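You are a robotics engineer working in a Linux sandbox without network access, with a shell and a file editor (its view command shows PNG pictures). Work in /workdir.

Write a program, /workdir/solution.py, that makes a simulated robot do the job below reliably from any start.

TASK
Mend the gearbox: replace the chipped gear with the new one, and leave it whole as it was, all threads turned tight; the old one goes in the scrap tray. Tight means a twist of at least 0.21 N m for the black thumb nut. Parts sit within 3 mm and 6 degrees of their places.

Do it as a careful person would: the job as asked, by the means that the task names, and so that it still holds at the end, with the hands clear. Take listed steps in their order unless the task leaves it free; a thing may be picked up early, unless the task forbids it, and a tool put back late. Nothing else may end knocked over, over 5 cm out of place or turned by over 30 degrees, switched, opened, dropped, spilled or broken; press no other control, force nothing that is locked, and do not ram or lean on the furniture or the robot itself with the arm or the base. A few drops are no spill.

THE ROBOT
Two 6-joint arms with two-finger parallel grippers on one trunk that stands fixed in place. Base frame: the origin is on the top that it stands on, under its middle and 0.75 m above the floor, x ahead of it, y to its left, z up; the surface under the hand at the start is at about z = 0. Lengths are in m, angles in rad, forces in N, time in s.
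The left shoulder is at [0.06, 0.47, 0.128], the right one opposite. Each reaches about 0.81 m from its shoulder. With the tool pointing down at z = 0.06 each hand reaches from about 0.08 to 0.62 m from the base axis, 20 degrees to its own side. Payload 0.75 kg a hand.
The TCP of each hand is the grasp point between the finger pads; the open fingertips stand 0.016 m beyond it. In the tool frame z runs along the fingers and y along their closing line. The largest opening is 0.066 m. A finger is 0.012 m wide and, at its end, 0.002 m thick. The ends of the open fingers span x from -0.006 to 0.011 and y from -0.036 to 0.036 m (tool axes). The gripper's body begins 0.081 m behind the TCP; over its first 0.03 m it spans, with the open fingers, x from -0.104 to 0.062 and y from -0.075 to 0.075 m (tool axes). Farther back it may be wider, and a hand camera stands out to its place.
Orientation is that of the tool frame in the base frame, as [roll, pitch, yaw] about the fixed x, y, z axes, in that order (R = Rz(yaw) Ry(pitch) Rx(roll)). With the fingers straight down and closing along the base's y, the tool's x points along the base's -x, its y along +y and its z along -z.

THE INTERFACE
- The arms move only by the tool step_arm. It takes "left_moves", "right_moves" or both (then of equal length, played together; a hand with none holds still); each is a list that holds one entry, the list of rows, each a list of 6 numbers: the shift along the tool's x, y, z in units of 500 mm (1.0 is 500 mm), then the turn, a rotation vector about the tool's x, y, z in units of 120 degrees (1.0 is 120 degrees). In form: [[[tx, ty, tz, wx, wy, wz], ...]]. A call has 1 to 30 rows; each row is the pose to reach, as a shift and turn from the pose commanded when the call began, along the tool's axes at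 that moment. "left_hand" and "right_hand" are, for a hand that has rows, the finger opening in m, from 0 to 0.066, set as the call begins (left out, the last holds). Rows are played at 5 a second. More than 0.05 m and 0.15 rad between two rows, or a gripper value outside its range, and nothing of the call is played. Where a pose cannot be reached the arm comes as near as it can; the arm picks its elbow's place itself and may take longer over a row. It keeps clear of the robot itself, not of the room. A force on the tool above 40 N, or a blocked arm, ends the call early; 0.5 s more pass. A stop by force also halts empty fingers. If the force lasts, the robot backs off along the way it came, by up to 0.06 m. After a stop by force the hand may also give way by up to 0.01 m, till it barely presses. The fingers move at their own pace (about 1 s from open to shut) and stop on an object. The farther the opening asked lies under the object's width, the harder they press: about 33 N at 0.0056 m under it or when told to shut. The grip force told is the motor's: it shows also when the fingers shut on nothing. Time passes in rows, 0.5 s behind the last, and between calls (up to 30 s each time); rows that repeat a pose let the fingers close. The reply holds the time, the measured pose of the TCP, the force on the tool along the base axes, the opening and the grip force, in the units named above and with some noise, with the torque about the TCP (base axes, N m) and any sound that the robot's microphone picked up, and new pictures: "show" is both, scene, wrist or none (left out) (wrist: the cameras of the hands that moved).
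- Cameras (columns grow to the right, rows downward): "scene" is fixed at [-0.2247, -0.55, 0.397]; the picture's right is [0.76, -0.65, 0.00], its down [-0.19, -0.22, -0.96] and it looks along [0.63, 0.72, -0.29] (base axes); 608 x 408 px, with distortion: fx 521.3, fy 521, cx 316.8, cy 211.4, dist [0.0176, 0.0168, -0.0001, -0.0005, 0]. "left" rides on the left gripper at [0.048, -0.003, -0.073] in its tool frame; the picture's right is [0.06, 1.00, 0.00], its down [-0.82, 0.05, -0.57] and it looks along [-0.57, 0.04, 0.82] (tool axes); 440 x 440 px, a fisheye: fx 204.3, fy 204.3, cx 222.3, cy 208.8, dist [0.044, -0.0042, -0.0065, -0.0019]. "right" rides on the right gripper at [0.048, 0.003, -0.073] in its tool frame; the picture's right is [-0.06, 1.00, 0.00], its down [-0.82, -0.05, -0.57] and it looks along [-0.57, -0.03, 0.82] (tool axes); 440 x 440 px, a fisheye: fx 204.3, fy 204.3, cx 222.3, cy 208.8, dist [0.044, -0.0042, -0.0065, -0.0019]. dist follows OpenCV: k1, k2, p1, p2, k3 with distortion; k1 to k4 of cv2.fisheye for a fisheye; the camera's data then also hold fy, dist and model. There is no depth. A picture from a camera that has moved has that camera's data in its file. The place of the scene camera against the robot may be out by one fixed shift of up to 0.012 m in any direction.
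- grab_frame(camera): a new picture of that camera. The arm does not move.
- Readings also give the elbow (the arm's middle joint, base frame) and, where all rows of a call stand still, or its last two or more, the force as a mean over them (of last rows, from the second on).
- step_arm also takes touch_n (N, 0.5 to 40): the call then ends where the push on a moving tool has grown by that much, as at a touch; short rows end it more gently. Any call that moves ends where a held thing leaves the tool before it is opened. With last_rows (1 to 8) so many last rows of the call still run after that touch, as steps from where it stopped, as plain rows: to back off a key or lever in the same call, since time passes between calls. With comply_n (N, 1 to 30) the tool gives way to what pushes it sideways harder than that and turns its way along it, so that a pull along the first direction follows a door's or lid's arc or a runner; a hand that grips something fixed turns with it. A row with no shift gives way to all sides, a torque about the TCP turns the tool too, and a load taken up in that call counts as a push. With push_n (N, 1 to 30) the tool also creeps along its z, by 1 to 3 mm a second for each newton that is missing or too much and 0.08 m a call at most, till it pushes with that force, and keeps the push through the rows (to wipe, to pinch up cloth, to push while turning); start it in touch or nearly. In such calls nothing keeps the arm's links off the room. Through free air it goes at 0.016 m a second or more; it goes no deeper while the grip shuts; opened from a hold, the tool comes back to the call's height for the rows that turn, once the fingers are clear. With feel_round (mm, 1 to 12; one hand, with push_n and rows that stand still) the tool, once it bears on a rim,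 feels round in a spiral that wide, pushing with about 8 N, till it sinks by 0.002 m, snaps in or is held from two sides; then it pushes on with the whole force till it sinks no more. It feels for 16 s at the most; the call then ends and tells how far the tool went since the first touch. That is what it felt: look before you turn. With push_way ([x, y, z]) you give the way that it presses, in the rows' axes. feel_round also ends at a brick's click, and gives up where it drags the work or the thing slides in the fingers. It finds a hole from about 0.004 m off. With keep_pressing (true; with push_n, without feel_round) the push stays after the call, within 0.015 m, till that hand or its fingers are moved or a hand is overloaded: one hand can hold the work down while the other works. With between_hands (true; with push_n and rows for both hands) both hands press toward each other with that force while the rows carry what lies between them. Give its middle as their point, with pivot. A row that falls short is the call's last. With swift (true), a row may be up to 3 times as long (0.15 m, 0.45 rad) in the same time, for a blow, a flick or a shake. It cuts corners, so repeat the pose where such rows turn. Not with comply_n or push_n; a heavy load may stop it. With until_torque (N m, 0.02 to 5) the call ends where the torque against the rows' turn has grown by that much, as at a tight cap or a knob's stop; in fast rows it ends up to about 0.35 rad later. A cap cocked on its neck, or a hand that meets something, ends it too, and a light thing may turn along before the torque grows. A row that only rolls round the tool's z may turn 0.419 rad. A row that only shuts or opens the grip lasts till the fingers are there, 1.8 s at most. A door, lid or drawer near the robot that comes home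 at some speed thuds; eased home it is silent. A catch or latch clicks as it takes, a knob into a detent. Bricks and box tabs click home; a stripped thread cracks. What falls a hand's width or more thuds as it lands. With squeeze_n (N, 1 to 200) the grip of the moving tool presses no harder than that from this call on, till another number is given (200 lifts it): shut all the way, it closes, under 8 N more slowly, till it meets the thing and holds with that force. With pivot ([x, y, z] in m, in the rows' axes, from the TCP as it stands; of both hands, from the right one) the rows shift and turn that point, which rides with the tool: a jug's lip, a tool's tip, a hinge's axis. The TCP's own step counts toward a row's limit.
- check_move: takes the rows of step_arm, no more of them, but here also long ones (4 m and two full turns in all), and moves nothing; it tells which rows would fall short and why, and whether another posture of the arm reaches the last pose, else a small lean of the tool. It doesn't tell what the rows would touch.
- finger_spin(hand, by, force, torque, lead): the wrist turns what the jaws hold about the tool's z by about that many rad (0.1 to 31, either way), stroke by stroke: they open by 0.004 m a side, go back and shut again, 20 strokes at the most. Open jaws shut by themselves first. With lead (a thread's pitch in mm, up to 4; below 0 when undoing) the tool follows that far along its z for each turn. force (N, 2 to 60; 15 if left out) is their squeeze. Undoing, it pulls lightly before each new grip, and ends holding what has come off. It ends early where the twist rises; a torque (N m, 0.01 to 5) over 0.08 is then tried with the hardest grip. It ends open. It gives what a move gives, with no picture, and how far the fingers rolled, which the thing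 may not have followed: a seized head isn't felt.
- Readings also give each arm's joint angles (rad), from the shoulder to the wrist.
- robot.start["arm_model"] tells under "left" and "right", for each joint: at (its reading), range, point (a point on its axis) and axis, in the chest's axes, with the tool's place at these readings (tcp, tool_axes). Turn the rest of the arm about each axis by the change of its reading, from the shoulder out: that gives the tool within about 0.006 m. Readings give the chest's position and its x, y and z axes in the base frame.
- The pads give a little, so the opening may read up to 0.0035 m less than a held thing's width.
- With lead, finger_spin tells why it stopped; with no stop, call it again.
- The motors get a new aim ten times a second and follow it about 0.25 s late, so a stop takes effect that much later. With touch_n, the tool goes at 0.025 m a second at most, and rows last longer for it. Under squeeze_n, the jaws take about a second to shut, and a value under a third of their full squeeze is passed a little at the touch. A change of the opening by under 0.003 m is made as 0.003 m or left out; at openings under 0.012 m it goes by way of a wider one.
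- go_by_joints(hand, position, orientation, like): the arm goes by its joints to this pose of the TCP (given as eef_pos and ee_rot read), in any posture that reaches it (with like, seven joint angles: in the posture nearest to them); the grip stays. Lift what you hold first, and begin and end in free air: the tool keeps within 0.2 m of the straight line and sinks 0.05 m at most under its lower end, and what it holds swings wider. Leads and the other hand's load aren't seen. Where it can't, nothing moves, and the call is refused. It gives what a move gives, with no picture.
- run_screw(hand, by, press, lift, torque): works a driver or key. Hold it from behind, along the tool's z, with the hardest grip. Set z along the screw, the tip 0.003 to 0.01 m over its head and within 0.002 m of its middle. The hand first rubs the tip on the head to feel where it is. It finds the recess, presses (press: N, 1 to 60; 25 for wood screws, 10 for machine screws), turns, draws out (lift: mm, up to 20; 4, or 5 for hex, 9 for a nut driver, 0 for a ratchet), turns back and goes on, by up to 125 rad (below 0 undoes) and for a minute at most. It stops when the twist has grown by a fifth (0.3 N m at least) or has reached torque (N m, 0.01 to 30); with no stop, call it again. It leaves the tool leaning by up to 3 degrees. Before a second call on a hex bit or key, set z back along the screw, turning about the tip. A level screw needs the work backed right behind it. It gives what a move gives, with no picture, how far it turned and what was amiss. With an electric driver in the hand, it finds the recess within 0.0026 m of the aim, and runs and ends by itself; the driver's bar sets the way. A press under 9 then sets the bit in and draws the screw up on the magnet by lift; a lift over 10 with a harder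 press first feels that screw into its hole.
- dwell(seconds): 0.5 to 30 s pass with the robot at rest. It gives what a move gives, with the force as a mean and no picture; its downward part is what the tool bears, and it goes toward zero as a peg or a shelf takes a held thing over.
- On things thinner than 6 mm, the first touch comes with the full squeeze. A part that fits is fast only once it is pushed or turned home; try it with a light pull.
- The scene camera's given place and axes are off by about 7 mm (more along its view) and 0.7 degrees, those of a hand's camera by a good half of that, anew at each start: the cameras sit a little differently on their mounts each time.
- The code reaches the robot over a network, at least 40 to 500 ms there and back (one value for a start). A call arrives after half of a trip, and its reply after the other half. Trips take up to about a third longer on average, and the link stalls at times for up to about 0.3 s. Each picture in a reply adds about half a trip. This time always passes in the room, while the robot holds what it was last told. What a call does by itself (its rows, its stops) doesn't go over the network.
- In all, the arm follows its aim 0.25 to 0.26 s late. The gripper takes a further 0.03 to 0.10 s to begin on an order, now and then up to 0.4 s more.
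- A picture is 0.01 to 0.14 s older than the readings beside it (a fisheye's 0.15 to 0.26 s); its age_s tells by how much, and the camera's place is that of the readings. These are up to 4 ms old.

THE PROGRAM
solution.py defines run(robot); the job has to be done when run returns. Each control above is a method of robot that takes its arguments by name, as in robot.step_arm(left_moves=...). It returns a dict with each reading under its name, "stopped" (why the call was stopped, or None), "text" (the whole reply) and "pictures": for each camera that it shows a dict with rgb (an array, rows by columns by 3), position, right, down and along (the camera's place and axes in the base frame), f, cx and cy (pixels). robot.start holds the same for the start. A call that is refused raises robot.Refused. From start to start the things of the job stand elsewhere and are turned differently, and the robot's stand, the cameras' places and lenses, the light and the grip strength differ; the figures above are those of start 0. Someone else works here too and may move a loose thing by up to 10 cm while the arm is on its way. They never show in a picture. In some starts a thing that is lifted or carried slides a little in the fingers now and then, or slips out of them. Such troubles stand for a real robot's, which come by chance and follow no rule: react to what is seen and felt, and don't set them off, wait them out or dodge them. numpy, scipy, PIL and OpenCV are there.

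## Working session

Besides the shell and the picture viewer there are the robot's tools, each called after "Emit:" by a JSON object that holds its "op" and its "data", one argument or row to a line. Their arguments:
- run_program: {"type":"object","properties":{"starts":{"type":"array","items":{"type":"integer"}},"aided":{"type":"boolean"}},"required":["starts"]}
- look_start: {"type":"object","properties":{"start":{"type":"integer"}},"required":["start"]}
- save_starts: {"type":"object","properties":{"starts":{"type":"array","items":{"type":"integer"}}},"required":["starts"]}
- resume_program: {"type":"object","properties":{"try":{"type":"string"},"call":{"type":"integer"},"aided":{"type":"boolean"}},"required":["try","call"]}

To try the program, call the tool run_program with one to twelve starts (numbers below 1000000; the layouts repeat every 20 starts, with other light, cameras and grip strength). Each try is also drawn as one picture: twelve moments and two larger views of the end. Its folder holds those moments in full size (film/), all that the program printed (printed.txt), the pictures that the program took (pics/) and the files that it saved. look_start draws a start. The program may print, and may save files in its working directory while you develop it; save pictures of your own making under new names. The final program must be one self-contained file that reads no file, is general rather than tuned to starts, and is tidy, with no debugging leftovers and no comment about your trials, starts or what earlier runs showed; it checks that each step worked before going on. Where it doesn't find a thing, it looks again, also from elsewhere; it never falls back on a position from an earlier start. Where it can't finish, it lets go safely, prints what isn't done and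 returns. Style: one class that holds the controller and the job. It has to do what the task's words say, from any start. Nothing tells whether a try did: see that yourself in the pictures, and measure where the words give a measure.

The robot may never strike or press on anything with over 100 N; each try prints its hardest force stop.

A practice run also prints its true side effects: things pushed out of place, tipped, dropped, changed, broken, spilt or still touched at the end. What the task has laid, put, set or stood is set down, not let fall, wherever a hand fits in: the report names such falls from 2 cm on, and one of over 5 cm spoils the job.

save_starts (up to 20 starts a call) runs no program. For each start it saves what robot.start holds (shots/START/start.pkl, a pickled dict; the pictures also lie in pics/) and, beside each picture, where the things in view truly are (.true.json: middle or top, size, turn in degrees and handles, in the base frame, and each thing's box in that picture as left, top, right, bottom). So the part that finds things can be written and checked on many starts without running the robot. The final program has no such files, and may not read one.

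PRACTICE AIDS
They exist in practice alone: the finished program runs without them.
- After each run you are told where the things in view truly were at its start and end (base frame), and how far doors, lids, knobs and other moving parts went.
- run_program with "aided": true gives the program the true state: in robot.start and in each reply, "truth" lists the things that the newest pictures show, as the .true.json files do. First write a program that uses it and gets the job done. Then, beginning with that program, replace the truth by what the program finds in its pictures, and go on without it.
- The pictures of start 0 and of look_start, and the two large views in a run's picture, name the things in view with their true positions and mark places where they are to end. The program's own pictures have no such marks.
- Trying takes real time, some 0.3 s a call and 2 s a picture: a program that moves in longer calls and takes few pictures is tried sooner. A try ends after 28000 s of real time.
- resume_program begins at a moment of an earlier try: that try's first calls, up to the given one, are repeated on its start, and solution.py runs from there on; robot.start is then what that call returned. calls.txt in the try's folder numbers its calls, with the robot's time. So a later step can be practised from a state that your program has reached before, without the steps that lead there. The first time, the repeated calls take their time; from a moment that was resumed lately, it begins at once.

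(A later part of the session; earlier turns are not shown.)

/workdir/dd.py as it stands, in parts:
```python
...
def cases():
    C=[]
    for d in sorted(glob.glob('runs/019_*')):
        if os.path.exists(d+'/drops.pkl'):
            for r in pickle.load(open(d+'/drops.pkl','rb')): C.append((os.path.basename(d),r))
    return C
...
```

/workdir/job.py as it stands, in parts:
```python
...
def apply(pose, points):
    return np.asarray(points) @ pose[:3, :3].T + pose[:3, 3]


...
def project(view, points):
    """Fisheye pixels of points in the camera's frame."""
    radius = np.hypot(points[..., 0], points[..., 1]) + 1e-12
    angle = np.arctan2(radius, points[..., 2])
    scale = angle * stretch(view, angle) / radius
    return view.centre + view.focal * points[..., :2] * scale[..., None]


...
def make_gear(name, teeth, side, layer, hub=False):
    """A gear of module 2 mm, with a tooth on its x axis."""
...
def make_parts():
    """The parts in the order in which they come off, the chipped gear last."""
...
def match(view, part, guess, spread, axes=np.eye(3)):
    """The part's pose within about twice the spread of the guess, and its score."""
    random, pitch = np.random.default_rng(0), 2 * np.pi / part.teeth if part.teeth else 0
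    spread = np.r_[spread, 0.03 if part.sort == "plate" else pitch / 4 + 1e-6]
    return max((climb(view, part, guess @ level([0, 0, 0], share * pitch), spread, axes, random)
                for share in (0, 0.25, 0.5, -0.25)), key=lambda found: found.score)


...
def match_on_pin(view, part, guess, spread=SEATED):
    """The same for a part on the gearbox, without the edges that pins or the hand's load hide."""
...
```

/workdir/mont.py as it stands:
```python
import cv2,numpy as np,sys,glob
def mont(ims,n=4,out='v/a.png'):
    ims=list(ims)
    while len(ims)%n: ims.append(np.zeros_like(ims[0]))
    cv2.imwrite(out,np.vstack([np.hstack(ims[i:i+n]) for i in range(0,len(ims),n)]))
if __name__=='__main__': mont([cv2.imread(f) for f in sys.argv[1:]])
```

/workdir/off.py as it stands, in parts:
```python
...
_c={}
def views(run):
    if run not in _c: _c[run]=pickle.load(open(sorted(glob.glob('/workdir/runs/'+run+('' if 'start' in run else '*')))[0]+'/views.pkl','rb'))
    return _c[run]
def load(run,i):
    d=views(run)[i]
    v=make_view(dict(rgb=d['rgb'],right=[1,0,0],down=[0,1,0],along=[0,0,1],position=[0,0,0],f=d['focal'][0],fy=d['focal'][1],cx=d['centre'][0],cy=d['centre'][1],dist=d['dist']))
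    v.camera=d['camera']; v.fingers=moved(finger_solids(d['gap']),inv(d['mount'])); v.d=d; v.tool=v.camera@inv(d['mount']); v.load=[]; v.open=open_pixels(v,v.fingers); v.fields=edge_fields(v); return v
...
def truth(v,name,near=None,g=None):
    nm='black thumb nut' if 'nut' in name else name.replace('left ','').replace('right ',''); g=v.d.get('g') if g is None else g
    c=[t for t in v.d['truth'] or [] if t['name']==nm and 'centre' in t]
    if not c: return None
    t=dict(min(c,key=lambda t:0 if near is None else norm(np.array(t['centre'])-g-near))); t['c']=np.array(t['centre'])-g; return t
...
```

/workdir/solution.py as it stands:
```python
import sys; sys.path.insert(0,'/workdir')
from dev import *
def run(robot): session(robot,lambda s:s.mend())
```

Emit:
{"op": "run_program", "data": {
  "starts": [820,821,822,823,824,825,826,827,828,829],
  "aided": true
}}

```text
start 820: the program ran to its end; ended at 3926 s after 1434 calls; force stops 1, the hardest at 40 N; side effects: none; picture: runs/045_start820/film.png
truly, at the start (base frame, m): twenty-eight-tooth gear middle [0.34, 0.098, 0.043], turned 96.0 degrees; sixteen-tooth gear middle [0.34, 0.142, 0.043], turned -90.0 degrees; new gear middle [0.405, 0.36, 0.011], turned 18.0 degrees; nineteen-tooth gear middle [0.34, 0.142, 0.056], turned -90.0 degrees; twenty-two-tooth gear middle [0.34, 0.098, 0.069], turned 98.0 degrees; twenty-two-tooth gear middle [0.34, 0.142, 0.069], turned -90.0 degrees; nineteen-tooth gear middle [0.34, 0.098, 0.082], turned 99.0 degrees; hub gear middle [0.34, 0.142, 0.088], turned -90.0 degrees; end plate middle [0.34, 0.12, 0.106], turned -90.0 degrees; black thumb nut middle [0.34, 0.212, 0.118], turned -90.0 degrees; black thumb nut middle [0.34, 0.028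, 0.118], turned -90.0 degrees; chipped gear middle [0.34, 0.098, 0.056], turned 97.0 degrees; scrap tray top [0.326, -0.2, 0.004], turned -76.0 degrees; scrap tray middle [0.326, -0.2, 0.016], turned -76.0 degrees; packing card middle [0.389, 0.421, 0.003], turned -50.0 degrees; leaflet middle [0.64, 0.099, 0.133], turned -88.0 degrees
truly, at the end (base frame, m): twenty-eight-tooth gear middle [0.34, 0.098, 0.043], turned 97.0 degrees; sixteen-tooth gear middle [0.34, 0.142, 0.043], turned -90.0 degrees; new gear middle [0.34, 0.098, 0.056], turned -31.0 degrees; nineteen-tooth gear middle [0.34, 0.142, 0.056], turned -92.0 degrees; twenty-two-tooth gear middle [0.34, 0.098, 0.069], turned 98.0 degrees; twenty-two-tooth gear middle [0.077, 0.182, 0.007], turned 1.0 degrees; nineteen-tooth gear middle [0.252, 0.351, 0.007], turned 125.0 degrees; hub gear middle [0.315, 0.31, 0.013], turned -121.0 degrees; bronze collar middle [0.221, 0.257, 0.006], turned -59.0 degrees; end plate middle [0.151, 0.183, 0.005], turned -90.0 degrees; black thumb nut middle [0.221, 0.119, 0.008], turned 137.0 degrees; black thumb nut middle [0.229, 0.191, 0.008], turned 141.0 degrees; chipped gear middle [0.325, -0.199, 0.011], turned 37.0 degrees; packing card middle [0.388, 0.421, 0.003], turned -50.0 degrees; scrap tray middle [0.326, -0.2, 0.016], turned -76.0 degrees
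Trying again: the left twenty-two-tooth gear slipped out of the fingers.
Trying again: the left twenty-two-tooth gear is nowhere to be seen.
Trying again: the right twenty-two-tooth gear slipped out of the fingers.
Trying again: the right twenty-two-tooth gear is nowhere to be seen.
Trying again: the right twenty-two-tooth gear does not show in its seat.
Trying again: the right twenty-two-tooth gear is nowhere to be seen.
Trying again: the right twenty-two-tooth gear is nowhere to be seen.
Trying again: the right twenty-two-tooth gear is nowhere to be seen.
Trying again: the fingers missed the right twenty-two-tooth gear.
Stopped: the right twenty-two-tooth gear is nowhere to be seen. Not done: put on the right twenty-two-tooth gear, put on the left twenty-two-tooth gear, put on the nineteen-tooth gear, put on the hub gear, put on the bronze collar, put on the end plate, put on the right thumb nut, put on the left thumb nut, retighten the right thumb nut, retighten the left thumb nut.

start 821: the program ran to its end; ended at 1645 s after 779 calls; force stops 0; side effects: none; picture: runs/045_start821/film.png
truly, at the start (base frame, m): twenty-eight-tooth gear middle [0.24, 0.098, 0.043], turned 96.0 degrees; sixteen-tooth gear middle [0.24, 0.142, 0.043], turned -90.0 degrees; new gear middle [0.382, 0.426, 0.013], turned 116.0 degrees; nineteen-tooth gear middle [0.24, 0.142, 0.056], turned -90.0 degrees; twenty-two-tooth gear middle [0.24, 0.098, 0.069], turned 98.0 degrees; twenty-two-tooth gear middle [0.24, 0.142, 0.069], turned -90.0 degrees; nineteen-tooth gear middle [0.24, 0.098, 0.082], turned 99.0 degrees; hub gear middle [0.24, 0.142, 0.088], turned -90.0 degrees; bronze collar middle [0.24, 0.098, 0.095], turned -90.0 degrees; end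 plate middle [0.24, 0.12, 0.106], turned -90.0 degrees; black thumb nut middle [0.24, 0.212, 0.118], turned -90.0 degrees; black thumb nut middle [0.24, 0.028, 0.118], turned -90.0 degrees; chipped gear middle [0.24, 0.098, 0.056], turned 97.0 degrees; scrap tray top [0.313, -0.222, 0.004], turned -108.0 degrees; scrap tray middle [0.313, -0.222, 0.016], turned -108.0 degrees; leaflet middle [0.544, 0.088, 0.133], turned -95.0 degrees
truly, at the end (base frame, m): twenty-eight-tooth gear middle [0.24, 0.098, 0.043], turned 96.0 degrees; sixteen-tooth gear middle [0.24, 0.142, 0.043], turned -91.0 degrees; new gear middle [0.24, 0.098, 0.056], turned -3.0 degrees; nineteen-tooth gear middle [0.24, 0.142, 0.056], turned -91.0 degrees; twenty-two-tooth gear middle [0.24, 0.098, 0.069], turned 82.0 degrees; twenty-two-tooth gear middle [0.24, 0.142, 0.069], turned -91.0 degrees; nineteen-tooth gear middle [0.24, 0.098, 0.082], turned 97.0 degrees; hub gear middle [0.24, 0.142, 0.088], turned -75.0 degrees; bronze collar middle [0.24, 0.098, 0.095], turned -84.0 degrees; end plate middle [0.24, 0.12, 0.106], turned -90.0 degrees; black thumb nut middle [0.24, 0.212, 0.118], turned -29.0 degrees; black thumb nut middle [0.24, 0.028, 0.118], turned -17.0 degrees; chipped gear middle [0.314, -0.23, 0.011], turned -4.0 degrees; scrap tray top [0.313, -0.222, 0.004], turned -108.0 degrees; packing card middle [0.336, 0.401, 0.003], turned -122.0 degrees; scrap tray middle [0.313, -0.222, 0.016], turned -108.0 degrees
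Trying again: the hub gear is not where it was.
The gearbox is mended.

start 822: the program ran to its end; ended at 1949 s after 885 calls; force stops 1, the hardest at 48 N; side effects: none; picture: runs/045_start822/film.png
truly, at the start (base frame, m): twenty-eight-tooth gear middle [0.29, 0.048, 0.043], turned 96.0 degrees; sixteen-tooth gear middle [0.29, 0.092, 0.043], turned -90.0 degrees; new gear middle [0.12, 0.203, 0.007], turned -127.0 degrees; nineteen-tooth gear middle [0.29, 0.092, 0.056], turned -90.0 degrees; twenty-two-tooth gear middle [0.29, 0.048, 0.069], turned 98.0 degrees; twenty-two-tooth gear middle [0.29, 0.092, 0.069], turned -90.0 degrees; nineteen-tooth gear middle [0.29, 0.048, 0.082], turned 99.0 degrees; hub gear middle [0.29, 0.092, 0.088], turned -90.0 degrees; end plate middle [0.29, 0.07, 0.106], turned -90.0 degrees; black thumb nut middle [0.29, 0.162, 0.118], turned -90.0 degrees; black thumb nut middle [0.29, -0.022, 0.118], turned -90.0 degrees; chipped gear middle [0.29, 0.048, 0.056], turned 97.0 degrees; scrap tray top [0.306, -0.206, 0.004], turned -103.0 degrees; scrap tray middle [0.306, -0.206, 0.016], turned -103.0 degrees; leaflet middle [0.539, 0.107, 0.133], turned -88.0 degrees; packing card middle [0.36, 0.33, 0.003], turned -87.0 degrees
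truly, at the end (base frame, m): twenty-eight-tooth gear middle [0.29, 0.048, 0.043], turned 97.0 degrees; sixteen-tooth gear middle [0.29, 0.092, 0.043], turned -90.0 degrees; new gear middle [0.29, 0.048, 0.056], turned -147.0 degrees; nineteen-tooth gear middle [0.29, 0.092, 0.056], turned -90.0 degrees; twenty-two-tooth gear middle [0.29, 0.048, 0.069], turned 65.0 degrees; twenty-two-tooth gear middle [0.29, 0.092, 0.069], turned -90.0 degrees; nineteen-tooth gear middle [0.29, 0.048, 0.082], turned 100.0 degrees; hub gear middle [0.29, 0.092, 0.088], turned -61.0 degrees; end plate middle [0.29, 0.07, 0.106], turned -90.0 degrees; black thumb nut middle [0.29, 0.162, 0.118], turned -13.0 degrees; black thumb nut middle [0.29, -0.022, 0.118], turned 146.0 degrees; chipped gear middle [0.307, -0.205, 0.011], turned -125.0 degrees; packing card middle [0.36, 0.33, 0.003], turned -87.0 degrees; scrap tray middle [0.306, -0.206, 0.016], turned -103.0 degrees
Trying again: the fingers missed the right thumb nut.
Trying again: the end plate slipped out of the fingers.
Trying again: the end plate slipped out of the fingers.
Trying again: the end plate slipped out of the fingers.
Trying again: the fingers do not get down round the right thumb nut.
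The gearbox is mended.

start 823: the program ran to its end; ended at 1456 s after 757 calls; force stops 0; side effects: none; picture: runs/045_start823/film.png
truly, at the start (base frame, m): twenty-eight-tooth gear middle [0.34, 0.098, 0.043], turned 96.0 degrees; new gear middle [0.437, 0.167, 0.007], turned -176.0 degrees; nineteen-tooth gear middle [0.34, 0.142, 0.056], turned -90.0 degrees; twenty-two-tooth gear middle [0.34, 0.098, 0.069], turned 98.0 degrees; twenty-two-tooth gear middle [0.34, 0.142, 0.069], turned -90.0 degrees; nineteen-tooth gear middle [0.34, 0.098, 0.082], turned 99.0 degrees; hub gear middle [0.34, 0.142, 0.088], turned -90.0 degrees; end plate middle [0.34, 0.12, 0.106], turned -90.0 degrees; black thumb nut middle [0.34, 0.212, 0.118], turned -90.0 degrees; black thumb nut middle [0.34, 0.028, 0.118], turned -90.0 degrees; chipped gear middle [0.34, 0.098, 0.056], turned 97.0 degrees; scrap tray top [0.458, -0.18, 0.004], turned -109.0 degrees; scrap tray middle [0.458, -0.18, 0.016], turned -109.0 degrees; leaflet middle [0.588, 0.253, 0.133], turned -89.0 degrees; packing card middle [0.41, 0.38, 0.003], turned -87.0 degrees
truly, at the end (base frame, m): twenty-eight-tooth gear middle [0.34, 0.098, 0.043], turned 96.0 degrees; new gear middle [0.34, 0.098, 0.056], turned 85.0 degrees; twenty-two-tooth gear middle [0.34, 0.098, 0.069], turned 65.0 degrees; nineteen-tooth gear middle [0.34, 0.098, 0.082], turned 99.0 degrees; hub gear middle [0.34, 0.142, 0.088], turned -47.0 degrees; end plate middle [0.34, 0.12, 0.106], turned -89.0 degrees; black thumb nut middle [0.34, 0.212, 0.118], turned -28.0 degrees; black thumb nut middle [0.34, 0.028, 0.118], turned -56.0 degrees; chipped gear middle [0.459, -0.18, 0.011], turned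 -1.0 degrees; scrap tray top [0.458, -0.18, 0.004], turned -109.0 degrees; packing card middle [0.41, 0.38, 0.003], turned -87.0 degrees; scrap tray middle [0.458, -0.18, 0.016], turned -109.0 degrees; leaflet middle [0.588, 0.253, 0.133], turned -89.0 degrees
The gearbox is mended.

start 824: the program ran to its end; ended at 1486 s after 771 calls; force stops 0; side effects: none; picture: runs/045_start824/film.png
truly, at the start (base frame, m): twenty-eight-tooth gear middle [0.24, 0.098, 0.043], turned 96.0 degrees; new gear middle [0.171, 0.322, 0.007], turned -84.0 degrees; nineteen-tooth gear middle [0.24, 0.142, 0.056], turned -90.0 degrees; twenty-two-tooth gear middle [0.24, 0.098, 0.069], turned 98.0 degrees; twenty-two-tooth gear middle [0.24, 0.142, 0.069], turned -90.0 degrees; nineteen-tooth gear middle [0.24, 0.098, 0.082], turned 99.0 degrees; hub gear middle [0.24, 0.142, 0.088], turned -90.0 degrees; end plate middle [0.24, 0.12, 0.106], turned -90.0 degrees; black thumb nut middle [0.24, 0.212, 0.118], turned -90.0 degrees; black thumb nut middle [0.24, 0.028, 0.118], turned -90.0 degrees; chipped gear middle [0.24, 0.098, 0.056], turned 97.0 degrees; scrap tray top [0.237, -0.159, 0.004], turned -86.0 degrees; scrap tray middle [0.237, -0.159, 0.016], turned -86.0 degrees; leaflet middle [0.53, 0.069, 0.133], turned -90.0 degrees; packing card middle [0.31, 0.38, 0.003], turned -87.0 degrees
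truly, at the end (base frame, m): twenty-eight-tooth gear middle [0.24, 0.098, 0.043], turned 97.0 degrees; new gear middle [0.24, 0.098, 0.056], turned -87.0 degrees; nineteen-tooth gear middle [0.24, 0.142, 0.056], turned -95.0 degrees; twenty-two-tooth gear middle [0.24, 0.098, 0.069], turned 33.0 degrees; twenty-two-tooth gear middle [0.24, 0.142, 0.069], turned 154.0 degrees; nineteen-tooth gear middle [0.24, 0.098, 0.082], turned 100.0 degrees; hub gear middle [0.24, 0.142, 0.088], turned -91.0 degrees; end plate middle [0.24, 0.12, 0.106], turned -90.0 degrees; black thumb nut middle [0.24, 0.212, 0.118], turned -14.0 degrees; black thumb nut middle [0.24, 0.028, 0.118], turned -25.0 degrees; chipped gear middle [0.238, -0.157, 0.011], turned -153.0 degrees; scrap tray top [0.237, -0.159, 0.004], turned -86.0 degrees; packing card middle [0.31, 0.38, 0.003], turned -87.0 degrees; scrap tray middle [0.237, -0.159, 0.016], turned -86.0 degrees
Trying again: the nineteen-tooth gear slipped out of the fingers.
The gearbox is mended.

start 825: the program ran to its end; ended at 1697 s after 863 calls; force stops 0; side effects: none; picture: runs/045_start825/film.png
truly, at the start (base frame, m): twenty-eight-tooth gear middle [0.34, 0.048, 0.043], turned 96.0 degrees; sixteen-tooth gear middle [0.34, 0.092, 0.043], turned -90.0 degrees; new gear middle [0.422, 0.474, 0.007], turned -126.0 degrees; nineteen-tooth gear middle [0.34, 0.092, 0.056], turned -90.0 degrees; twenty-two-tooth gear middle [0.34, 0.048, 0.069], turned 98.0 degrees; twenty-two-tooth gear middle [0.34, 0.092, 0.069], turned -90.0 degrees; nineteen-tooth gear middle [0.34, 0.048, 0.082], turned 99.0 degrees; hub gear middle [0.34, 0.092, 0.088], turned -90.0 degrees; bronze collar middle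 [0.34, 0.048, 0.095], turned -90.0 degrees; end plate middle [0.34, 0.07, 0.106], turned -90.0 degrees; black thumb nut middle [0.34, 0.162, 0.118], turned -90.0 degrees; black thumb nut middle [0.34, -0.022, 0.118], turned -90.0 degrees; chipped gear middle [0.34, 0.048, 0.056], turned 97.0 degrees; scrap tray top [0.472, -0.25, 0.004], turned -56.0 degrees; scrap tray middle [0.472, -0.25, 0.016], turned -56.0 degrees; packing card middle [0.41, 0.33, 0.003], turned -87.0 degrees
truly, at the end (base frame, m): twenty-eight-tooth gear middle [0.34, 0.048, 0.043], turned 96.0 degrees; new gear middle [0.34, 0.048, 0.056], turned -131.0 degrees; twenty-two-tooth gear middle [0.34, 0.048, 0.069], turned 82.0 degrees; twenty-two-tooth gear middle [0.34, 0.092, 0.069], turned -91.0 degrees; nineteen-tooth gear middle [0.34, 0.048, 0.082], turned -150.0 degrees; hub gear middle [0.34, 0.092, 0.088], turned -104.0 degrees; end plate middle [0.34, 0.07, 0.106], turned -90.0 degrees; black thumb nut middle [0.34, 0.162, 0.118], turned -13.0 degrees; black thumb nut middle [0.34, -0.022, 0.118], turned -53.0 degrees; chipped gear middle [0.471, -0.252, 0.011], turned 23.0 degrees; scrap tray top [0.472, -0.25, 0.004], turned -56.0 degrees; packing card middle [0.41, 0.33, 0.003], turned -87.0 degrees; scrap tray middle [0.472, -0.25, 0.016], turned -56.0 degrees
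Trying again: the nineteen-tooth gear slipped out of the fingers.
The gearbox is mended.

start 826: the program ran to its end; ended at 1657 s after 783 calls; force stops 0; side effects: none; picture: runs/045_start826/film.png
truly, at the start (base frame, m): twenty-eight-tooth gear middle [0.34, 0.098, 0.043], turned 96.0 degrees; sixteen-tooth gear middle [0.34, 0.142, 0.043], turned -90.0 degrees; new gear middle [0.465, 0.114, 0.007], turned -118.0 degrees; nineteen-tooth gear middle [0.34, 0.142, 0.056], turned -90.0 degrees; twenty-two-tooth gear middle [0.34, 0.098, 0.069], turned 98.0 degrees; twenty-two-tooth gear middle [0.34, 0.142, 0.069], turned -90.0 degrees; nineteen-tooth gear middle [0.34, 0.098, 0.082], turned 99.0 degrees; hub gear middle [0.34, 0.142, 0.088], turned -90.0 degrees; end plate middle [0.34, 0.12, 0.106], turned -90.0 degrees; black thumb nut middle [0.34, 0.212, 0.118], turned -90.0 degrees; black thumb nut middle [0.34, 0.028, 0.118], turned -90.0 degrees; chipped gear middle [0.34, 0.098, 0.056], turned 97.0 degrees; scrap tray top [0.362, -0.224, 0.004], turned -115.0 degrees; scrap tray middle [0.362, -0.224, 0.016], turned -115.0 degrees; packing card middle [0.41, 0.38, 0.003], turned -87.0 degrees; leaflet middle [0.622, 0.079, 0.133], turned -92.0 degrees
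truly, at the end (base frame, m): twenty-eight-tooth gear middle [0.34, 0.098, 0.043], turned 96.0 degrees; new gear middle [0.34, 0.098, 0.056], turned -72.0 degrees; nineteen-tooth gear middle [0.34, 0.142, 0.056], turned -92.0 degrees; twenty-two-tooth gear middle [0.34, 0.098, 0.069], turned 82.0 degrees; twenty-two-tooth gear middle [0.34, 0.142, 0.069], turned -90.0 degrees; nineteen-tooth gear middle [0.34, 0.098, 0.082], turned 100.0 degrees; hub gear middle [0.34, 0.142, 0.088], turned -76.0 degrees; end plate middle [0.34, 0.12, 0.106], turned -90.0 degrees; black thumb nut middle [0.34, 0.212, 0.118], turned -20.0 degrees; black thumb nut middle [0.34, 0.028, 0.118], turned -25.0 degrees; chipped gear middle [0.366, -0.223, 0.011], turned -30.0 degrees; scrap tray top [0.362, -0.224, 0.004], turned -115.0 degrees; packing card middle [0.41, 0.38, 0.003], turned -87.0 degrees; scrap tray middle [0.362, -0.224, 0.016], turned -115.0 degrees
The gearbox is mended.

start 827: the program ran to its end; ended at 1418 s after 781 calls; force stops 0; side effects: none; picture: runs/045_start827/film.png
truly, at the start (base frame, m): twenty-eight-tooth gear middle [0.34, -0.002, 0.043], turned 96.0 degrees; sixteen-tooth gear middle [0.34, 0.042, 0.043], turned -90.0 degrees; new gear middle [0.425, 0.304, 0.013], turned -46.0 degrees; nineteen-tooth gear middle [0.34, 0.042, 0.056], turned -90.0 degrees; twenty-two-tooth gear middle [0.34, -0.002, 0.069], turned 98.0 degrees; twenty-two-tooth gear middle [0.34, 0.042, 0.069], turned -90.0 degrees; nineteen-tooth gear middle [0.34, -0.002, 0.082], turned 99.0 degrees; hub gear middle [0.34, 0.042, 0.088], turned -90.0 degrees; end plate middle [0.34, 0.02, 0.106], turned -90.0 degrees; black thumb nut middle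 [0.34, 0.112, 0.118], turned -90.0 degrees; black thumb nut middle [0.34, -0.072, 0.118], turned -90.0 degrees; chipped gear middle [0.34, -0.002, 0.056], turned 97.0 degrees; scrap tray top [0.426, -0.235, 0.004], turned -102.0 degrees; scrap tray middle [0.426, -0.235, 0.016], turned -102.0 degrees; packing card middle [0.371, 0.291, 0.003], turned -52.0 degrees; leaflet middle [0.615, 0.012, 0.133], turned -92.0 degrees
truly, at the end (base frame, m): twenty-eight-tooth gear middle [0.34, -0.002, 0.043], turned 97.0 degrees; sixteen-tooth gear middle [0.34, 0.042, 0.043], turned -90.0 degrees; new gear middle [0.34, -0.002, 0.056], turned -145.0 degrees; nineteen-tooth gear middle [0.34, 0.042, 0.056], turned -92.0 degrees; twenty-two-tooth gear middle [0.34, -0.002, 0.069], turned 99.0 degrees; twenty-two-tooth gear middle [0.34, 0.042, 0.069], turned -73.0 degrees; nineteen-tooth gear middle [0.34, -0.002, 0.082], turned 100.0 degrees; hub gear middle [0.34, 0.042, 0.088], turned -76.0 degrees; end plate middle [0.34, 0.02, 0.106], turned -90.0 degrees; black thumb nut middle [0.34, 0.112, 0.118], turned -25.0 degrees; black thumb nut middle [0.34, -0.072, 0.118], turned -39.0 degrees; chipped gear middle [0.428, -0.235, 0.011], turned 2.0 degrees; scrap tray top [0.426, -0.235, 0.004], turned -102.0 degrees; packing card middle [0.37, 0.291, 0.003], turned -52.0 degrees; scrap tray middle [0.426, -0.235, 0.016], turned -102.0 degrees
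The gearbox is mended.

start 828: the program ran to its end; ended at 1544 s after 765 calls; force stops 0; side effects: none; picture: runs/045_start828/film.png
truly, at the start (base frame, m): twenty-eight-tooth gear middle [0.29, -0.002, 0.043], turned 96.0 degrees; new gear middle [0.532, 0.22, 0.007], turned 66.0 degrees; twenty-two-tooth gear middle [0.29, -0.002, 0.069], turned 98.0 degrees; twenty-two-tooth gear middle [0.29, 0.042, 0.069], turned -90.0 degrees; nineteen-tooth gear middle [0.29, -0.002, 0.082], turned 99.0 degrees; hub gear middle [0.29, 0.042, 0.088], turned -90.0 degrees; end plate middle [0.29, 0.02, 0.106], turned -90.0 degrees; black thumb nut middle [0.29, 0.112, 0.118], turned -90.0 degrees; black thumb nut middle [0.29, -0.072, 0.118], turned -90.0 degrees; chipped gear middle [0.29, -0.002, 0.056], turned 97.0 degrees; scrap tray top [0.295, -0.272, 0.004], turned -68.0 degrees; scrap tray middle [0.295, -0.272, 0.016], turned -68.0 degrees; leaflet middle [0.576, -0.07, 0.133], turned -88.0 degrees; packing card middle [0.36, 0.28, 0.003], turned -87.0 degrees
truly, at the end (base frame, m): twenty-eight-tooth gear middle [0.29, -0.002, 0.043], turned 96.0 degrees; new gear middle [0.29, -0.002, 0.056], turned -90.0 degrees; twenty-two-tooth gear middle [0.29, -0.002, 0.069], turned 98.0 degrees; twenty-two-tooth gear middle [0.29, 0.042, 0.069], turned -91.0 degrees; nineteen-tooth gear middle [0.29, -0.002, 0.082], turned 119.0 degrees; hub gear middle [0.29, 0.042, 0.088], turned -76.0 degrees; end plate middle [0.29, 0.02, 0.106], turned -90.0 degrees; black thumb nut middle [0.29, 0.112, 0.118], turned -19.0 degrees; black thumb nut middle [0.29, -0.072, 0.118], turned -48.0 degrees; chipped gear middle [0.295, -0.27, 0.011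], turned 35.0 degrees; scrap tray top [0.295, -0.272, 0.004], turned -68.0 degrees; scrap tray middle [0.295, -0.272, 0.016], turned -68.0 degrees; packing card middle [0.36, 0.28, 0.003], turned -87.0 degrees
Trying again: the hub gear slipped out of the fingers.
The gearbox is mended.

start 829: the program ran to its end; ended at 1533 s after 788 calls; force stops 0; side effects: none; picture: runs/045_start829/film.png
truly, at the start (base frame, m): twenty-eight-tooth gear middle [0.29, -0.002, 0.043], turned 96.0 degrees; sixteen-tooth gear middle [0.29, 0.042, 0.043], turned -90.0 degrees; new gear middle [0.464, 0.286, 0.007], turned -129.0 degrees; nineteen-tooth gear middle [0.29, 0.042, 0.056], turned -90.0 degrees; twenty-two-tooth gear middle [0.29, -0.002, 0.069], turned 98.0 degrees; twenty-two-tooth gear middle [0.29, 0.042, 0.069], turned -90.0 degrees; nineteen-tooth gear middle [0.29, -0.002, 0.082], turned 99.0 degrees; hub gear middle [0.29, 0.042, 0.088], turned -90.0 degrees; end plate middle [0.29, 0.02, 0.106], turned -90.0 degrees; black thumb nut middle [0.29, 0.112, 0.118], turned -90.0 degrees; black thumb nut middle [0.29, -0.072, 0.118], turned -90.0 degrees; chipped gear middle [0.29, -0.002, 0.056], turned 97.0 degrees; scrap tray top [0.366, -0.236, 0.004], turned -77.0 degrees; scrap tray middle [0.366, -0.236, 0.016], turned -77.0 degrees; packing card middle [0.36, 0.28, 0.003], turned -87.0 degrees; leaflet middle [0.597, 0.003, 0.133], turned -93.0 degrees
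truly, at the end (base frame, m): twenty-eight-tooth gear middle [0.29, -0.002, 0.043], turned 96.0 degrees; sixteen-tooth gear middle [0.29, 0.042, 0.043], turned -90.0 degrees; new gear middle [0.29, -0.002, 0.056], turned 141.0 degrees; nineteen-tooth gear middle [0.29, 0.042, 0.056], turned -90.0 degrees; twenty-two-tooth gear middle [0.29, -0.002, 0.069], turned 82.0 degrees; twenty-two-tooth gear middle [0.29, 0.042, 0.069], turned -107.0 degrees; nineteen-tooth gear middle [0.29, -0.002, 0.082], turned 81.0 degrees; hub gear middle [0.29, 0.042, 0.088], turned -77.0 degrees; end plate middle [0.29, 0.02, 0.106], turned -90.0 degrees; black thumb nut middle [0.29, 0.112, 0.118], turned -17.0 degrees; black thumb nut middle [0.29, -0.072, 0.118], turned -46.0 degrees; chipped gear middle [0.368, -0.235, 0.011], turned 16.0 degrees; scrap tray top [0.366, -0.236, 0.004], turned -77.0 degrees; packing card middle [0.36, 0.28, 0.003], turned -87.0 degrees; scrap tray middle [0.366, -0.236, 0.016], turned -77.0 degrees
Trying again: the right twenty-two-tooth gear does not show in its seat.
The gearbox is mended.
```

```bash
cd /workdir && cp job_v8.py solution.py; grep -n "MARK\|XXX\|!!" runs/045_start820/log.txt | sed 's/  */ /g; s/\[ /[/g' | cut -c1-150 | tail -n +7; echo; grep -B9 -A12 "XXX" runs/045_start829/log.txt | sed 's/  */ /g; s/\[ /[/g' | cut -c1-160
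```

```text
148:302 628 === MARK take_off left twenty-two-tooth gear
152: !! 310 step_arm stopped in row 6 (left hand): the held thing left the tool; the commanded pose is now the measured one 
153:310 646 XXX take_off: the left twenty-two-tooth gear slipped out of the fingers tip [0. 20.5 88.5] lean [0.1 0.2] yaw -89.8 gap 14.8 32.5 F [-0.4,
350:439 1050 XXX recover: the left twenty-two-tooth gear is nowhere to be seen tip [-64.8 -129.9 51.3] lean [14.2 9.9] yaw 17.3 gap 66.1 0.0 F [5.9, 1
400:468 1121 === MARK take_off right twenty-two-tooth gear
404: !! 477 step_arm stopped in row 9 (left hand): the held thing left the tool; the commanded pose is now the measured one 
405:477 1141 XXX take_off: the right twenty-two-tooth gear slipped out of the fingers tip [0.1 -23. 102. ] lean [-0.5 0.3] yaw -82.6 gap 14.8 32.9 F [
609:613 1569 XXX recover: the right twenty-two-tooth gear is nowhere to be seen tip [-56. 116.8 54.5] lean [14.1 -4.4] yaw -53.5 gap 66.1 0.1 F [1.9, 
697:653 1670 === MARK scrap chipped gear
726:700 1769 === MARK put_on new gear
745:727 1828 === MARK put_on right twenty-two-tooth gear
760:750 1877 XXX put_on: the right twenty-two-tooth gear does not show in its seat tip [1.1 -23.7 111.1] lean [2. -1.] yaw -82.4 gap 66.1 0.1 F [-0.8,
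933: !! 851 step_arm stopped in row 6 (left hand): the force on the tool passed its limit at 40 N (the readings are from after the stop); the commande
966:890 2310 XXX recover: the right twenty-two-tooth gear is nowhere to be seen tip [-67.2 -128.7 51.1] lean [16.2 12.3] yaw 60.1 gap 66.1 0.0 F [4.2,
1164:1017 2708 XXX recover: the right twenty-two-tooth gear is nowhere to be seen tip [-37.1 180.6 53.3] lean [-14. 9.1] yaw -15.3 gap 66.1 0.1 F [-6.
1369:1160 3162 XXX recover: the right twenty-two-tooth gear is nowhere to be seen tip [-181.9 34.3 46. ] lean [-13.4 3.1] yaw -76.6 gap 66.1 0.0 F [0.
1575:1299 3576 XXX recover: the fingers missed the right twenty-two-tooth gear tip [-29.1 208.1 21.1] lean [4.2 -16.9] yaw -75.2 gap 0.0 26.0 F [-0.1,
1666:1431 3914 XXX recover: the right twenty-two-tooth gear is nowhere to be seen tip [-202.9 39.4 48.7] lean [22. -0.9] yaw -53.6 gap 66.1 0.0 F [0.5
1667:1434 3926 === MARK end

408 793 match 73 right twenty 0.62 at [24.2 359.3 41. ] d [-0.1 -0.3 -0.2] tilt [-0.4 -0.2] yaw 12.0 grip [2.3 -0.1 20.3] err [-0.8 -0.8 -0.6] tilt 0 yaw 77.0
408 793 match 73 right twenty 0.62 at [24.3 359.2 40.9] d [-0.1 -0.4 -0.3] tilt [-0.5 -0.3] yaw 12.0 grip [2.3 -0. 20.4] err [-0.8 -0.8 -0.7] tilt 0 yaw 77.0
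412 803 sight 74 left 0.93 254 [1.8 -2.4 -0.3]
412 803 match 74 right twenty 0.51 at [-0.4 -21.4 123.7] d [0. -0.1 -0.1] tilt [-0.2 -0.1] yaw 17.3 grip [2.2 -0. 20.4] err [0.6 -1.5 -0.9] tilt 0 yaw 83.0
412 803 match 74 right twenty 0.52 at [-0.4 -21.6 123.6] d [0. -0.2 -0.2] tilt [-0.2 0.1] yaw 17.3 grip [2.1 -0. 20.5] err [0.6 -1.6 -1. ] tilt 0 yaw 83.0
422 815 sink=1.00 tip [-0.1 -24.9 97. ] lean [-0.2 -0.7] yaw -97.8 gap 46.4 32.9 F [1.4, -7.4, 5.0] [0.3, 0.09, -0.02]
423 820 sink=1.00 tip [0. -25.4 65.8] lean [-0.2 -1.1] yaw -97.6 gap 46.4 33.2 F [-0.2, -3.1, 6.5] [0.14, 0.08, 0.02]
429 826 sight 75 left 0.91 402 [0.9 -0.5 -0.3]
429 826 match 75 right twenty 0.33 at [0.6 -22.4 61.5] d [0.6 -0.4 -0.9] tilt [-0.1 -0.2] yaw 1.3 err [0.5 -0.4 -1.1] tilt 0 yaw 82.0
429 826 XXX put_on: the right twenty-two-tooth gear does not show in its seat tip [2.9 -23.6 107.9] lean [0.1 -0.6] yaw -97.2 gap 66.1 0.1 F [1.1, -2.5, -4.4] [
434 834 sight 76 left 0.87 375 [0.8 -0.1 -0.6]
434 834 match 76 right twenty 0.38 at [0.5 -22.3 62.6] d [0.5 -0.3 0.2] tilt [-0.1 0.1] yaw 0.7 err [0.5 -0.3 0. ] tilt 0 yaw 82.0
434 834 match 76 right twenty 0.38 at [0.9 -22.9 62.5] d [0.9 -0.9 0.1] tilt [-1.8 2.4] yaw 0.8 err [0.7 -0.6 -0.1] tilt 0 yaw 82.0
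434 834 match 76 right twenty 0.35 at [0.2 -21.9 64.9] d [0.2 0.1 -0.5] tilt [-0. 0.1] yaw 0.7 err [0.2 0.1 2.3] tilt 0 yaw 82.0
434 834 match 76 right twenty 0.36 at [0.7 -22.9 63.5] d [0.7 -0.9 -1.9] tilt [-1.4 2.9] yaw 0.6 err [0.6 -0.5 0.8] tilt 0 yaw 82.0
434 834 match 76 right twenty 0.30 at [-0.1 -21.5 67.1] d [-0.1 0.5 -1.3] tilt [-0.1 0. ] yaw 0.7 err [-0.1 0.5 4.5] tilt 0 yaw 82.0
434 834 match 76 right twenty 0.33 at [1. -22.8 64. ] d [1. -0.8 -4.4] tilt [-2.7 3.3] yaw 0.8 err [0.7 -0.5 1.4] tilt 0 yaw 82.0
434 834 match 76 right twenty 0.23 at [-0.3 -21. 70. ] d [-0.3 1. -1.4] tilt [-0.1 0.1] yaw 0.8 err [-0.3 1. 7.4] tilt 0 yaw 82.0
434 834 match 76 right twenty 0.30 at [2.3 -22.1 66.3] d [2.3 -0.1 -5.1] tilt [-9.3 1.7] yaw 1.7 err [1.2 0.1 3.6] tilt 0 yaw 82.0
434 834 match 76 right twenty 0.18 at [-0.7 -20.6 72.9] d [-0.7 1.4 -1.5] tilt [0.1 0.1] yaw 0.9 err [-0.6 1.5 10.3] tilt 0 yaw 82.0
434 834 match 76 right twenty 0.27 at [2.4 -21.5 68.1] d [2.4 0.5 -6.3] tilt [-10.7 0.9] yaw 1.9 err [1.2 0.6 5.4] tilt 0 yaw 82.0
434 834 match 76 right twenty 0.14 at [-0.9 -20.3 76. ] d [-0.9 1.7 -1.4] tilt [0.1 0.2] yaw 1.5 err [-0.9 1.7 13.4] tilt 0 yaw 82.0
```

```bash
cd /workdir; L=runs/045_start820/log.txt; f(){ sed 's/  */ /g; s/\[ /[/g; s/ d \[[^]]*\]//' | cut -c1-140; }; sed -n '149,151p;154,158p' $L | f; echo; sed -n '401,403p;406,409p' $L | f; echo; sed -n '759p;761,764p' $L | f
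python3 - <<'E'
import glob,re,numpy as np
S={}
for f in sorted(glob.glob('runs/0*_start*/log.txt')):
    if int(f[5:8]) not in (17,23,39,45): continue
    mode=None
    for l in open(f):
        if 'MARK' in l: mode=l.split('MARK')[1].strip(); first=True; sunk=False
        if 'sink' in l: sunk=True
        m=re.match(r'\d+ \d+ +match (\d+) (.{12}|new gear|hub gear|end plate) (-?\d\.\d\d) at',l)
        if m and mode and mode.split(' ',1)[-1].startswith(m[2].strip()) and 'grip' not in l and first and (sunk or not mode.startswith('put_on')):
            S.setdefault(mode,[]).append(float(m[3])); first=False
for k,v in S.items(): print(k.ljust(38),len(v),np.sort(v)[:6],np.median(v))
E
```

```text
305 637 sight 58 left 0.79 436 [0.4 -0.4 1. ]
305 637 match 58 left twenty- 0.45 at [-0.6 21.9 62.3] tilt [0. 0.1] yaw 8.1 err [-0.6 -0.1 -0.3] tilt 0 yaw -90.0
308 642 lower_onto tip [-0.5 19.4 66.6] lean [0.3 -0.2] yaw -90.0 gap 66.1 0.0 F [1.6, -1.2, 4.8] [0.13, 0.2, -0.02]
315 656 sight 59 left 0.81 383 [1.5 -0.5 0.3]
315 656 match 59 left twenty- 0.33 at [-0.9 22.3 62.7] tilt [-0. 0.1] yaw 9.9 err [-0.9 0.3 0.1] tilt 0 yaw -88.0
315 656 match 59 left twenty- 0.34 at [-0.9 22.6 64. ] tilt [-1. 0.] yaw 10.2 err [-1. 0.6 1.4] tilt 0 yaw -88.0
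315 656 match 59 left twenty- 0.34 at [-1.3 22.8 65. ] tilt [-0. 0.] yaw 10.0 err [-1.3 0.8 2.4] tilt 0 yaw -88.0
315 656 match 59 left twenty- 0.34 at [-1.3 22.6 64.8] tilt [0.1 0.9] yaw 9.9 err [-1.3 0.7 2.2] tilt 0 yaw -88.0

472 1131 sight 104 left 0.77 388 [-0.4 -1.4 0.4]
472 1131 match 104 right twenty 0.50 at [0.3 -21.7 62.8] tilt [0. 0.1] yaw 15.6 err [0.3 0.3 0.2] tilt 0 yaw 98.0
475 1136 lower_onto tip [0.6 -24.8 67. ] lean [-0.2 0.1] yaw -82.5 gap 66.1 0.1 F [0.5, -1.1, 3.0] [0.1, 0.05, -0.03]
482 1150 sight 105 left 0.74 400 [1. -0.9 -0. ]
482 1150 match 105 right twenty 0.28 at [-0.4 -22.1 62.4] tilt [0. -0.] yaw 16.5 err [-0.4 -0.1 -0.2] tilt 0 yaw 98.0
482 1150 match 105 right twenty 0.28 at [-0.7 -21.2 62.8] tilt [0.5 -3.4] yaw 16.8 err [-0.6 0.4 0.2] tilt 0 yaw 98.0
482 1150 match 105 right twenty 0.28 at [-0.9 -21.5 65. ] tilt [0.1 -0. ] yaw 16.4 err [-0.9 0.5 2.4] tilt 0 yaw 98.0

750 1877 match 170 right twenty 0.34 at [0.1 -21.9 62.3] tilt [0. -0.2] yaw 32.3 err [0.1 0. -0.3] tilt 0 yaw 98.0
755 1885 sight 171 left 0.69 399 [0.5 -0.7 0.5]
755 1885 match 171 right twenty 0.17 at [-0.5 -22.2 62.1] tilt [0.1 -0. ] yaw 17.0 err [-0.5 -0.2 -0.5] tilt 0 yaw 98.0
755 1885 match 171 right twenty 0.18 at [-1.2 -22.1 61.9] tilt [3.4 -0.9] yaw 16.6 err [-0.8 -0.2 -0.7] tilt 0 yaw 98.0
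755 1885 match 171 right twenty 0.16 at [-0.8 -21.7 64.7] tilt [0.1 0.1] yaw 17.0 err [-0.7 0.3 2.1] tilt 0 yaw 98.0
take_off left thumb nut                30 [0.49 0.63 0.67 0.68 0.68 0.68] 0.71
take_off right thumb nut               30 [0.51 0.63 0.63 0.65 0.66 0.66] 0.7
take_off end plate                     30 [0.57 0.66 0.69 0.71 0.71 0.72] 0.76
take_off bronze collar                 30 [0.37 0.46 0.57 0.62 0.63 0.69] 0.79
take_off hub gear                      30 [0.4  0.45 0.46 0.46 0.51 0.52] 0.58
take_off nineteen-tooth gear           30 [0.4  0.41 0.42 0.48 0.5  0.53] 0.58
take_off left twenty-two-tooth gear    30 [0.45 0.49 0.5  0.51 0.55 0.56] 0.63
take_off right twenty-two-tooth gear   30 [0.41 0.49 0.5  0.55 0.57 0.58] 0.645
scrap chipped gear                     30 [0.27 0.28 0.31 0.32 0.32 0.33] 0.38
put_on new gear                        30 [0.39 0.42 0.43 0.48 0.48 0.5 ] 0.605
put_on right twenty-two-tooth gear     30 [0.33 0.34 0.39 0.41 0.45 0.47] 0.545
put_on left twenty-two-tooth gear      29 [0.43 0.44 0.48 0.52 0.57 0.58] 0.65
put_on nineteen-tooth gear             29 [0.4  0.42 0.47 0.5  0.51 0.51] 0.61
put_on hub gear                        29 [0.42 0.48 0.49 0.53 0.53 0.54] 0.61
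put_on bronze collar                   28 [0.49 0.59 0.61 0.62 0.74 0.75] 0.8
put_on end plate                       28 [0.66 0.66 0.69 0.7  0.71 0.74] 0.77
put_on right thumb nut                 28 [0.61 0.61 0.65 0.66 0.66 0.66] 0.68
put_on left thumb nut                  28 [0.53 0.59 0.6  0.6  0.61 0.62] 0.65
retighten right thumb nut              11 [0.65 0.65 0.65 0.68 0.7  0.7 ] 0.7
retighten left thumb nut               11 [0.67 0.68 0.69 0.69 0.7  0.71] 0.71
```

```bash
cd /workdir; cat > a48.py <<'E'
from off import *
P={p.name:p for p in make_parts()}
ims=[]
for run,i,n in (('045_start820',58,'left'),('045_start820',59,'left'),('045_start820',104,'right'),('045_start820',105,'right'),('045_start820',170,'right'),('045_start820',171,'right'),('045_start829',75,'right'),('045_start829',76,'right')):
    v=load(run,i); p=P[n+' twenty-two-tooth gear']; f=match_on_pin(v,p,p.seat)
    px=project(v,apply(inv(v.camera),apply(p.seat,[0,0,.013]))).astype(int)
    im=cv2.resize(v.rgb[px[1]-55:px[1]+55,px[0]-55:px[0]+55,::-1],(300,300),interpolation=cv2.INTER_CUBIC); im=(255*np.clip(im/255,0,1)**.7).astype(np.uint8)
    ims.append(cv2.putText(im,'%d %.2f'%(i,f.score),(3,14),0,.5,(255,0,255)))
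mont(ims,4)
E
python3 a48.py
```

```text
(no output)
```

View /workdir/v/a.png

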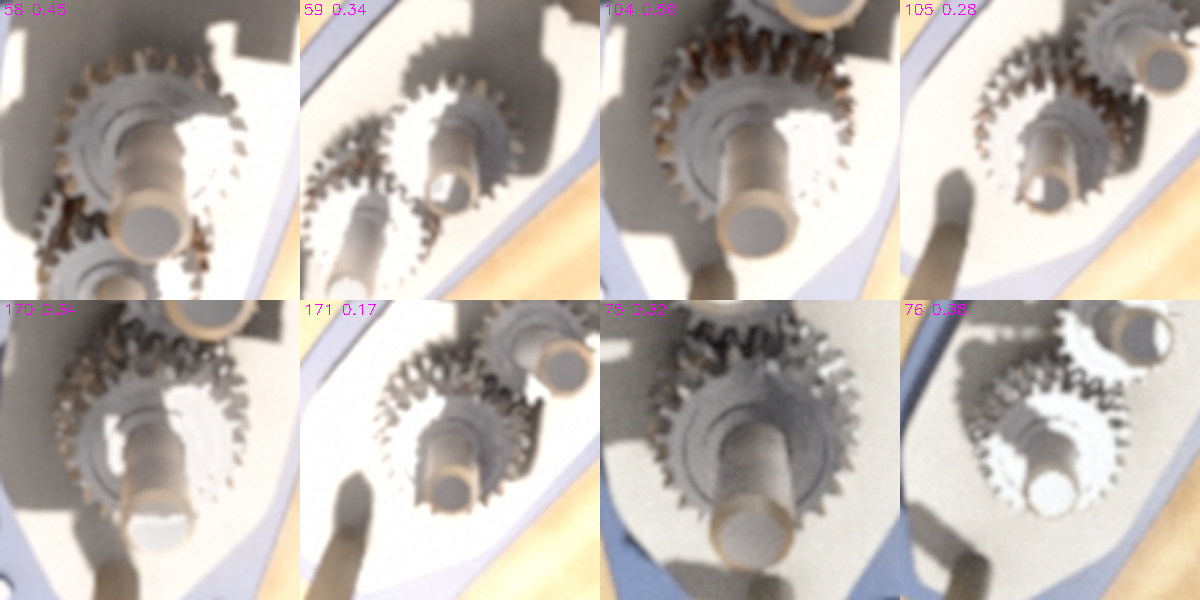

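```bash
cd /workdir && cat > a49.py <<'E'
"""views of the pins with a part truly present (topmost) or absent (next to go on)"""
from off import *
import off
P={p.name:p for p in make_parts()+[make_gear('new gear',25,-1,1)]}
out=[]
for d in sorted(glob.glob('runs/0*_start*/views.pkl')):
    run=d.split('/')[1]
    if int(run[:3]) not in (15,16,17,21,23,39,45): continue
    for i,x in enumerate(views(run)):
        tool=x['camera']@inv(x['mount'])
        if x['held'] or x['n']<95 or x.get('g') is None: continue
        st={n:(pose,f) for n,pose,f in x['parts']}; cases=[]
        on=lambda n: st[n][0] is not None and norm((st[n][0]-P[n].seat)[:2,3])<.006
        for n,p in P.items():
            if norm((tool-p.seat)[:2,3])>.05: continue
            if any(on(m) and q.seat[2,3]>p.seat[2,3]+.002 and ('plate' in (p.sort,q.sort) or q.seat[1,3]==p.seat[1,3]) for m,q in P.items()): continue
            if n=='chipped gear' and on('new gear') or n=='new gear' and on('chipped gear'): continue
            if st[n][1]: cases.append((n,1))
            elif st[n][0] is not None and st[n][0][2,3]<.02: cases.append((n,0))
            else:
                c=apply(p.seat,[0,0,.0125 if 'hub' in n else p.height/2]); t=truth(Record(d=x),n,c)
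                if t is not None and (norm(t['c']-c)<.002 or norm((t['c']-c)[:2])>.02 and 'twenty' not in n): cases.append((n,int(norm(t['c']-c)<.002)))
        if cases: out.append(dict(x,run=run,i=i,cases=cases))
    off._c.clear()
pickle.dump(out,open('pins.pkl','wb')); print(len(out),sum(len(x['cases']) for x in out))
E
python3 a49.py; cat > a50.py <<'E'
from off import *
import off
from multiprocessing import Pool
H=pickle.load(open('pins.pkl','rb')); off._c['H']=H
P={p.name:p for p in make_parts()+[make_gear('new gear',25,-1,1)]}
def one(i):
    v=load('H',i); o=[]
    for n,there in H[i]['cases']:
        p=P[n]; d=norm(v.camera[:3,3]-apply(p.seat,[0,0,p.height]))
        if d>.11: o.append((i,n,there,d,norm((v.tool-p.seat)[:2,3]),match_on_pin(v,p,p.seat).score/p.least_score))
    return o
if __name__=='__main__':
    with Pool(2) as pool: R=sum(pool.map(one,range(len(H)),10),[])
    pickle.dump(R,open('pins_res.pkl','wb'))
    np.set_printoptions(precision=2)
    for n in P:
        for far in (0,1):
            a,b=(np.sort([r[5] for r in R if r[1]==n and r[2]==t and (r[3]>.155)==far and (r[4]<.02 or not t)]) for t in (1,0))
            if len(a)+len(b): print(n[:16].ljust(16),('near','far ')[far],'there',len(a),a[:3],'absent',len(b),b[-3:])
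E
OMP_NUM_THREADS=1 OPENBLAS_NUM_THREADS=1 timeout 570 python3 a50.py
```

```text
1118 4200
left thumb nut   near there 133 [1.09 1.17 1.28] absent 11 [0.38 0.62 0.65]
right thumb nut  near there 125 [1.13 1.35 1.36] absent 0 []
end plate        near there 104 [1.22 1.22 1.27] absent 264 [0.81 0.85 0.87]
end plate        far  there 0 [] absent 13 [0.65 0.69 0.81]
bronze collar    near there 106 [0.82 1.03 1.03] absent 344 [1.22 1.22 1.36]
bronze collar    far  there 0 [] absent 57 [0.79 0.9  0.98]
hub gear         near there 106 [1.12 1.17 1.24] absent 226 [0.61 0.61 0.61]
hub gear         far  there 2 [1.41 1.59] absent 68 [0.29 0.31 0.32]
nineteen-tooth g near there 107 [1.07 1.1  1.1 ] absent 205 [0.44 0.45 0.46]
nineteen-tooth g far  there 10 [1.02 1.12 1.19] absent 67 [0.37 0.41 0.42]
left twenty-two- near there 108 [1.18 1.23 1.26] absent 132 [0.39 0.4  0.4 ]
left twenty-two- far  there 7 [0.73 0.82 0.95] absent 58 [0.39 0.45 0.49]
right twenty-two near there 109 [0.89 0.95 1.06] absent 85 [0.39 0.39 0.47]
right twenty-two far  there 21 [0.4  0.45 0.48] absent 29 [0.25 0.27 0.3 ]
chipped gear     near there 55 [1.03 1.08 1.08] absent 0 []
chipped gear     far  there 12 [0.58 0.6  0.61] absent 4 [0.24 0.37 0.4 ]
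new gear         near there 51 [1.08 1.13 1.2 ] absent 0 []
new gear         far  there 0 [] absent 5 [0.18 0.27 0.29]
```

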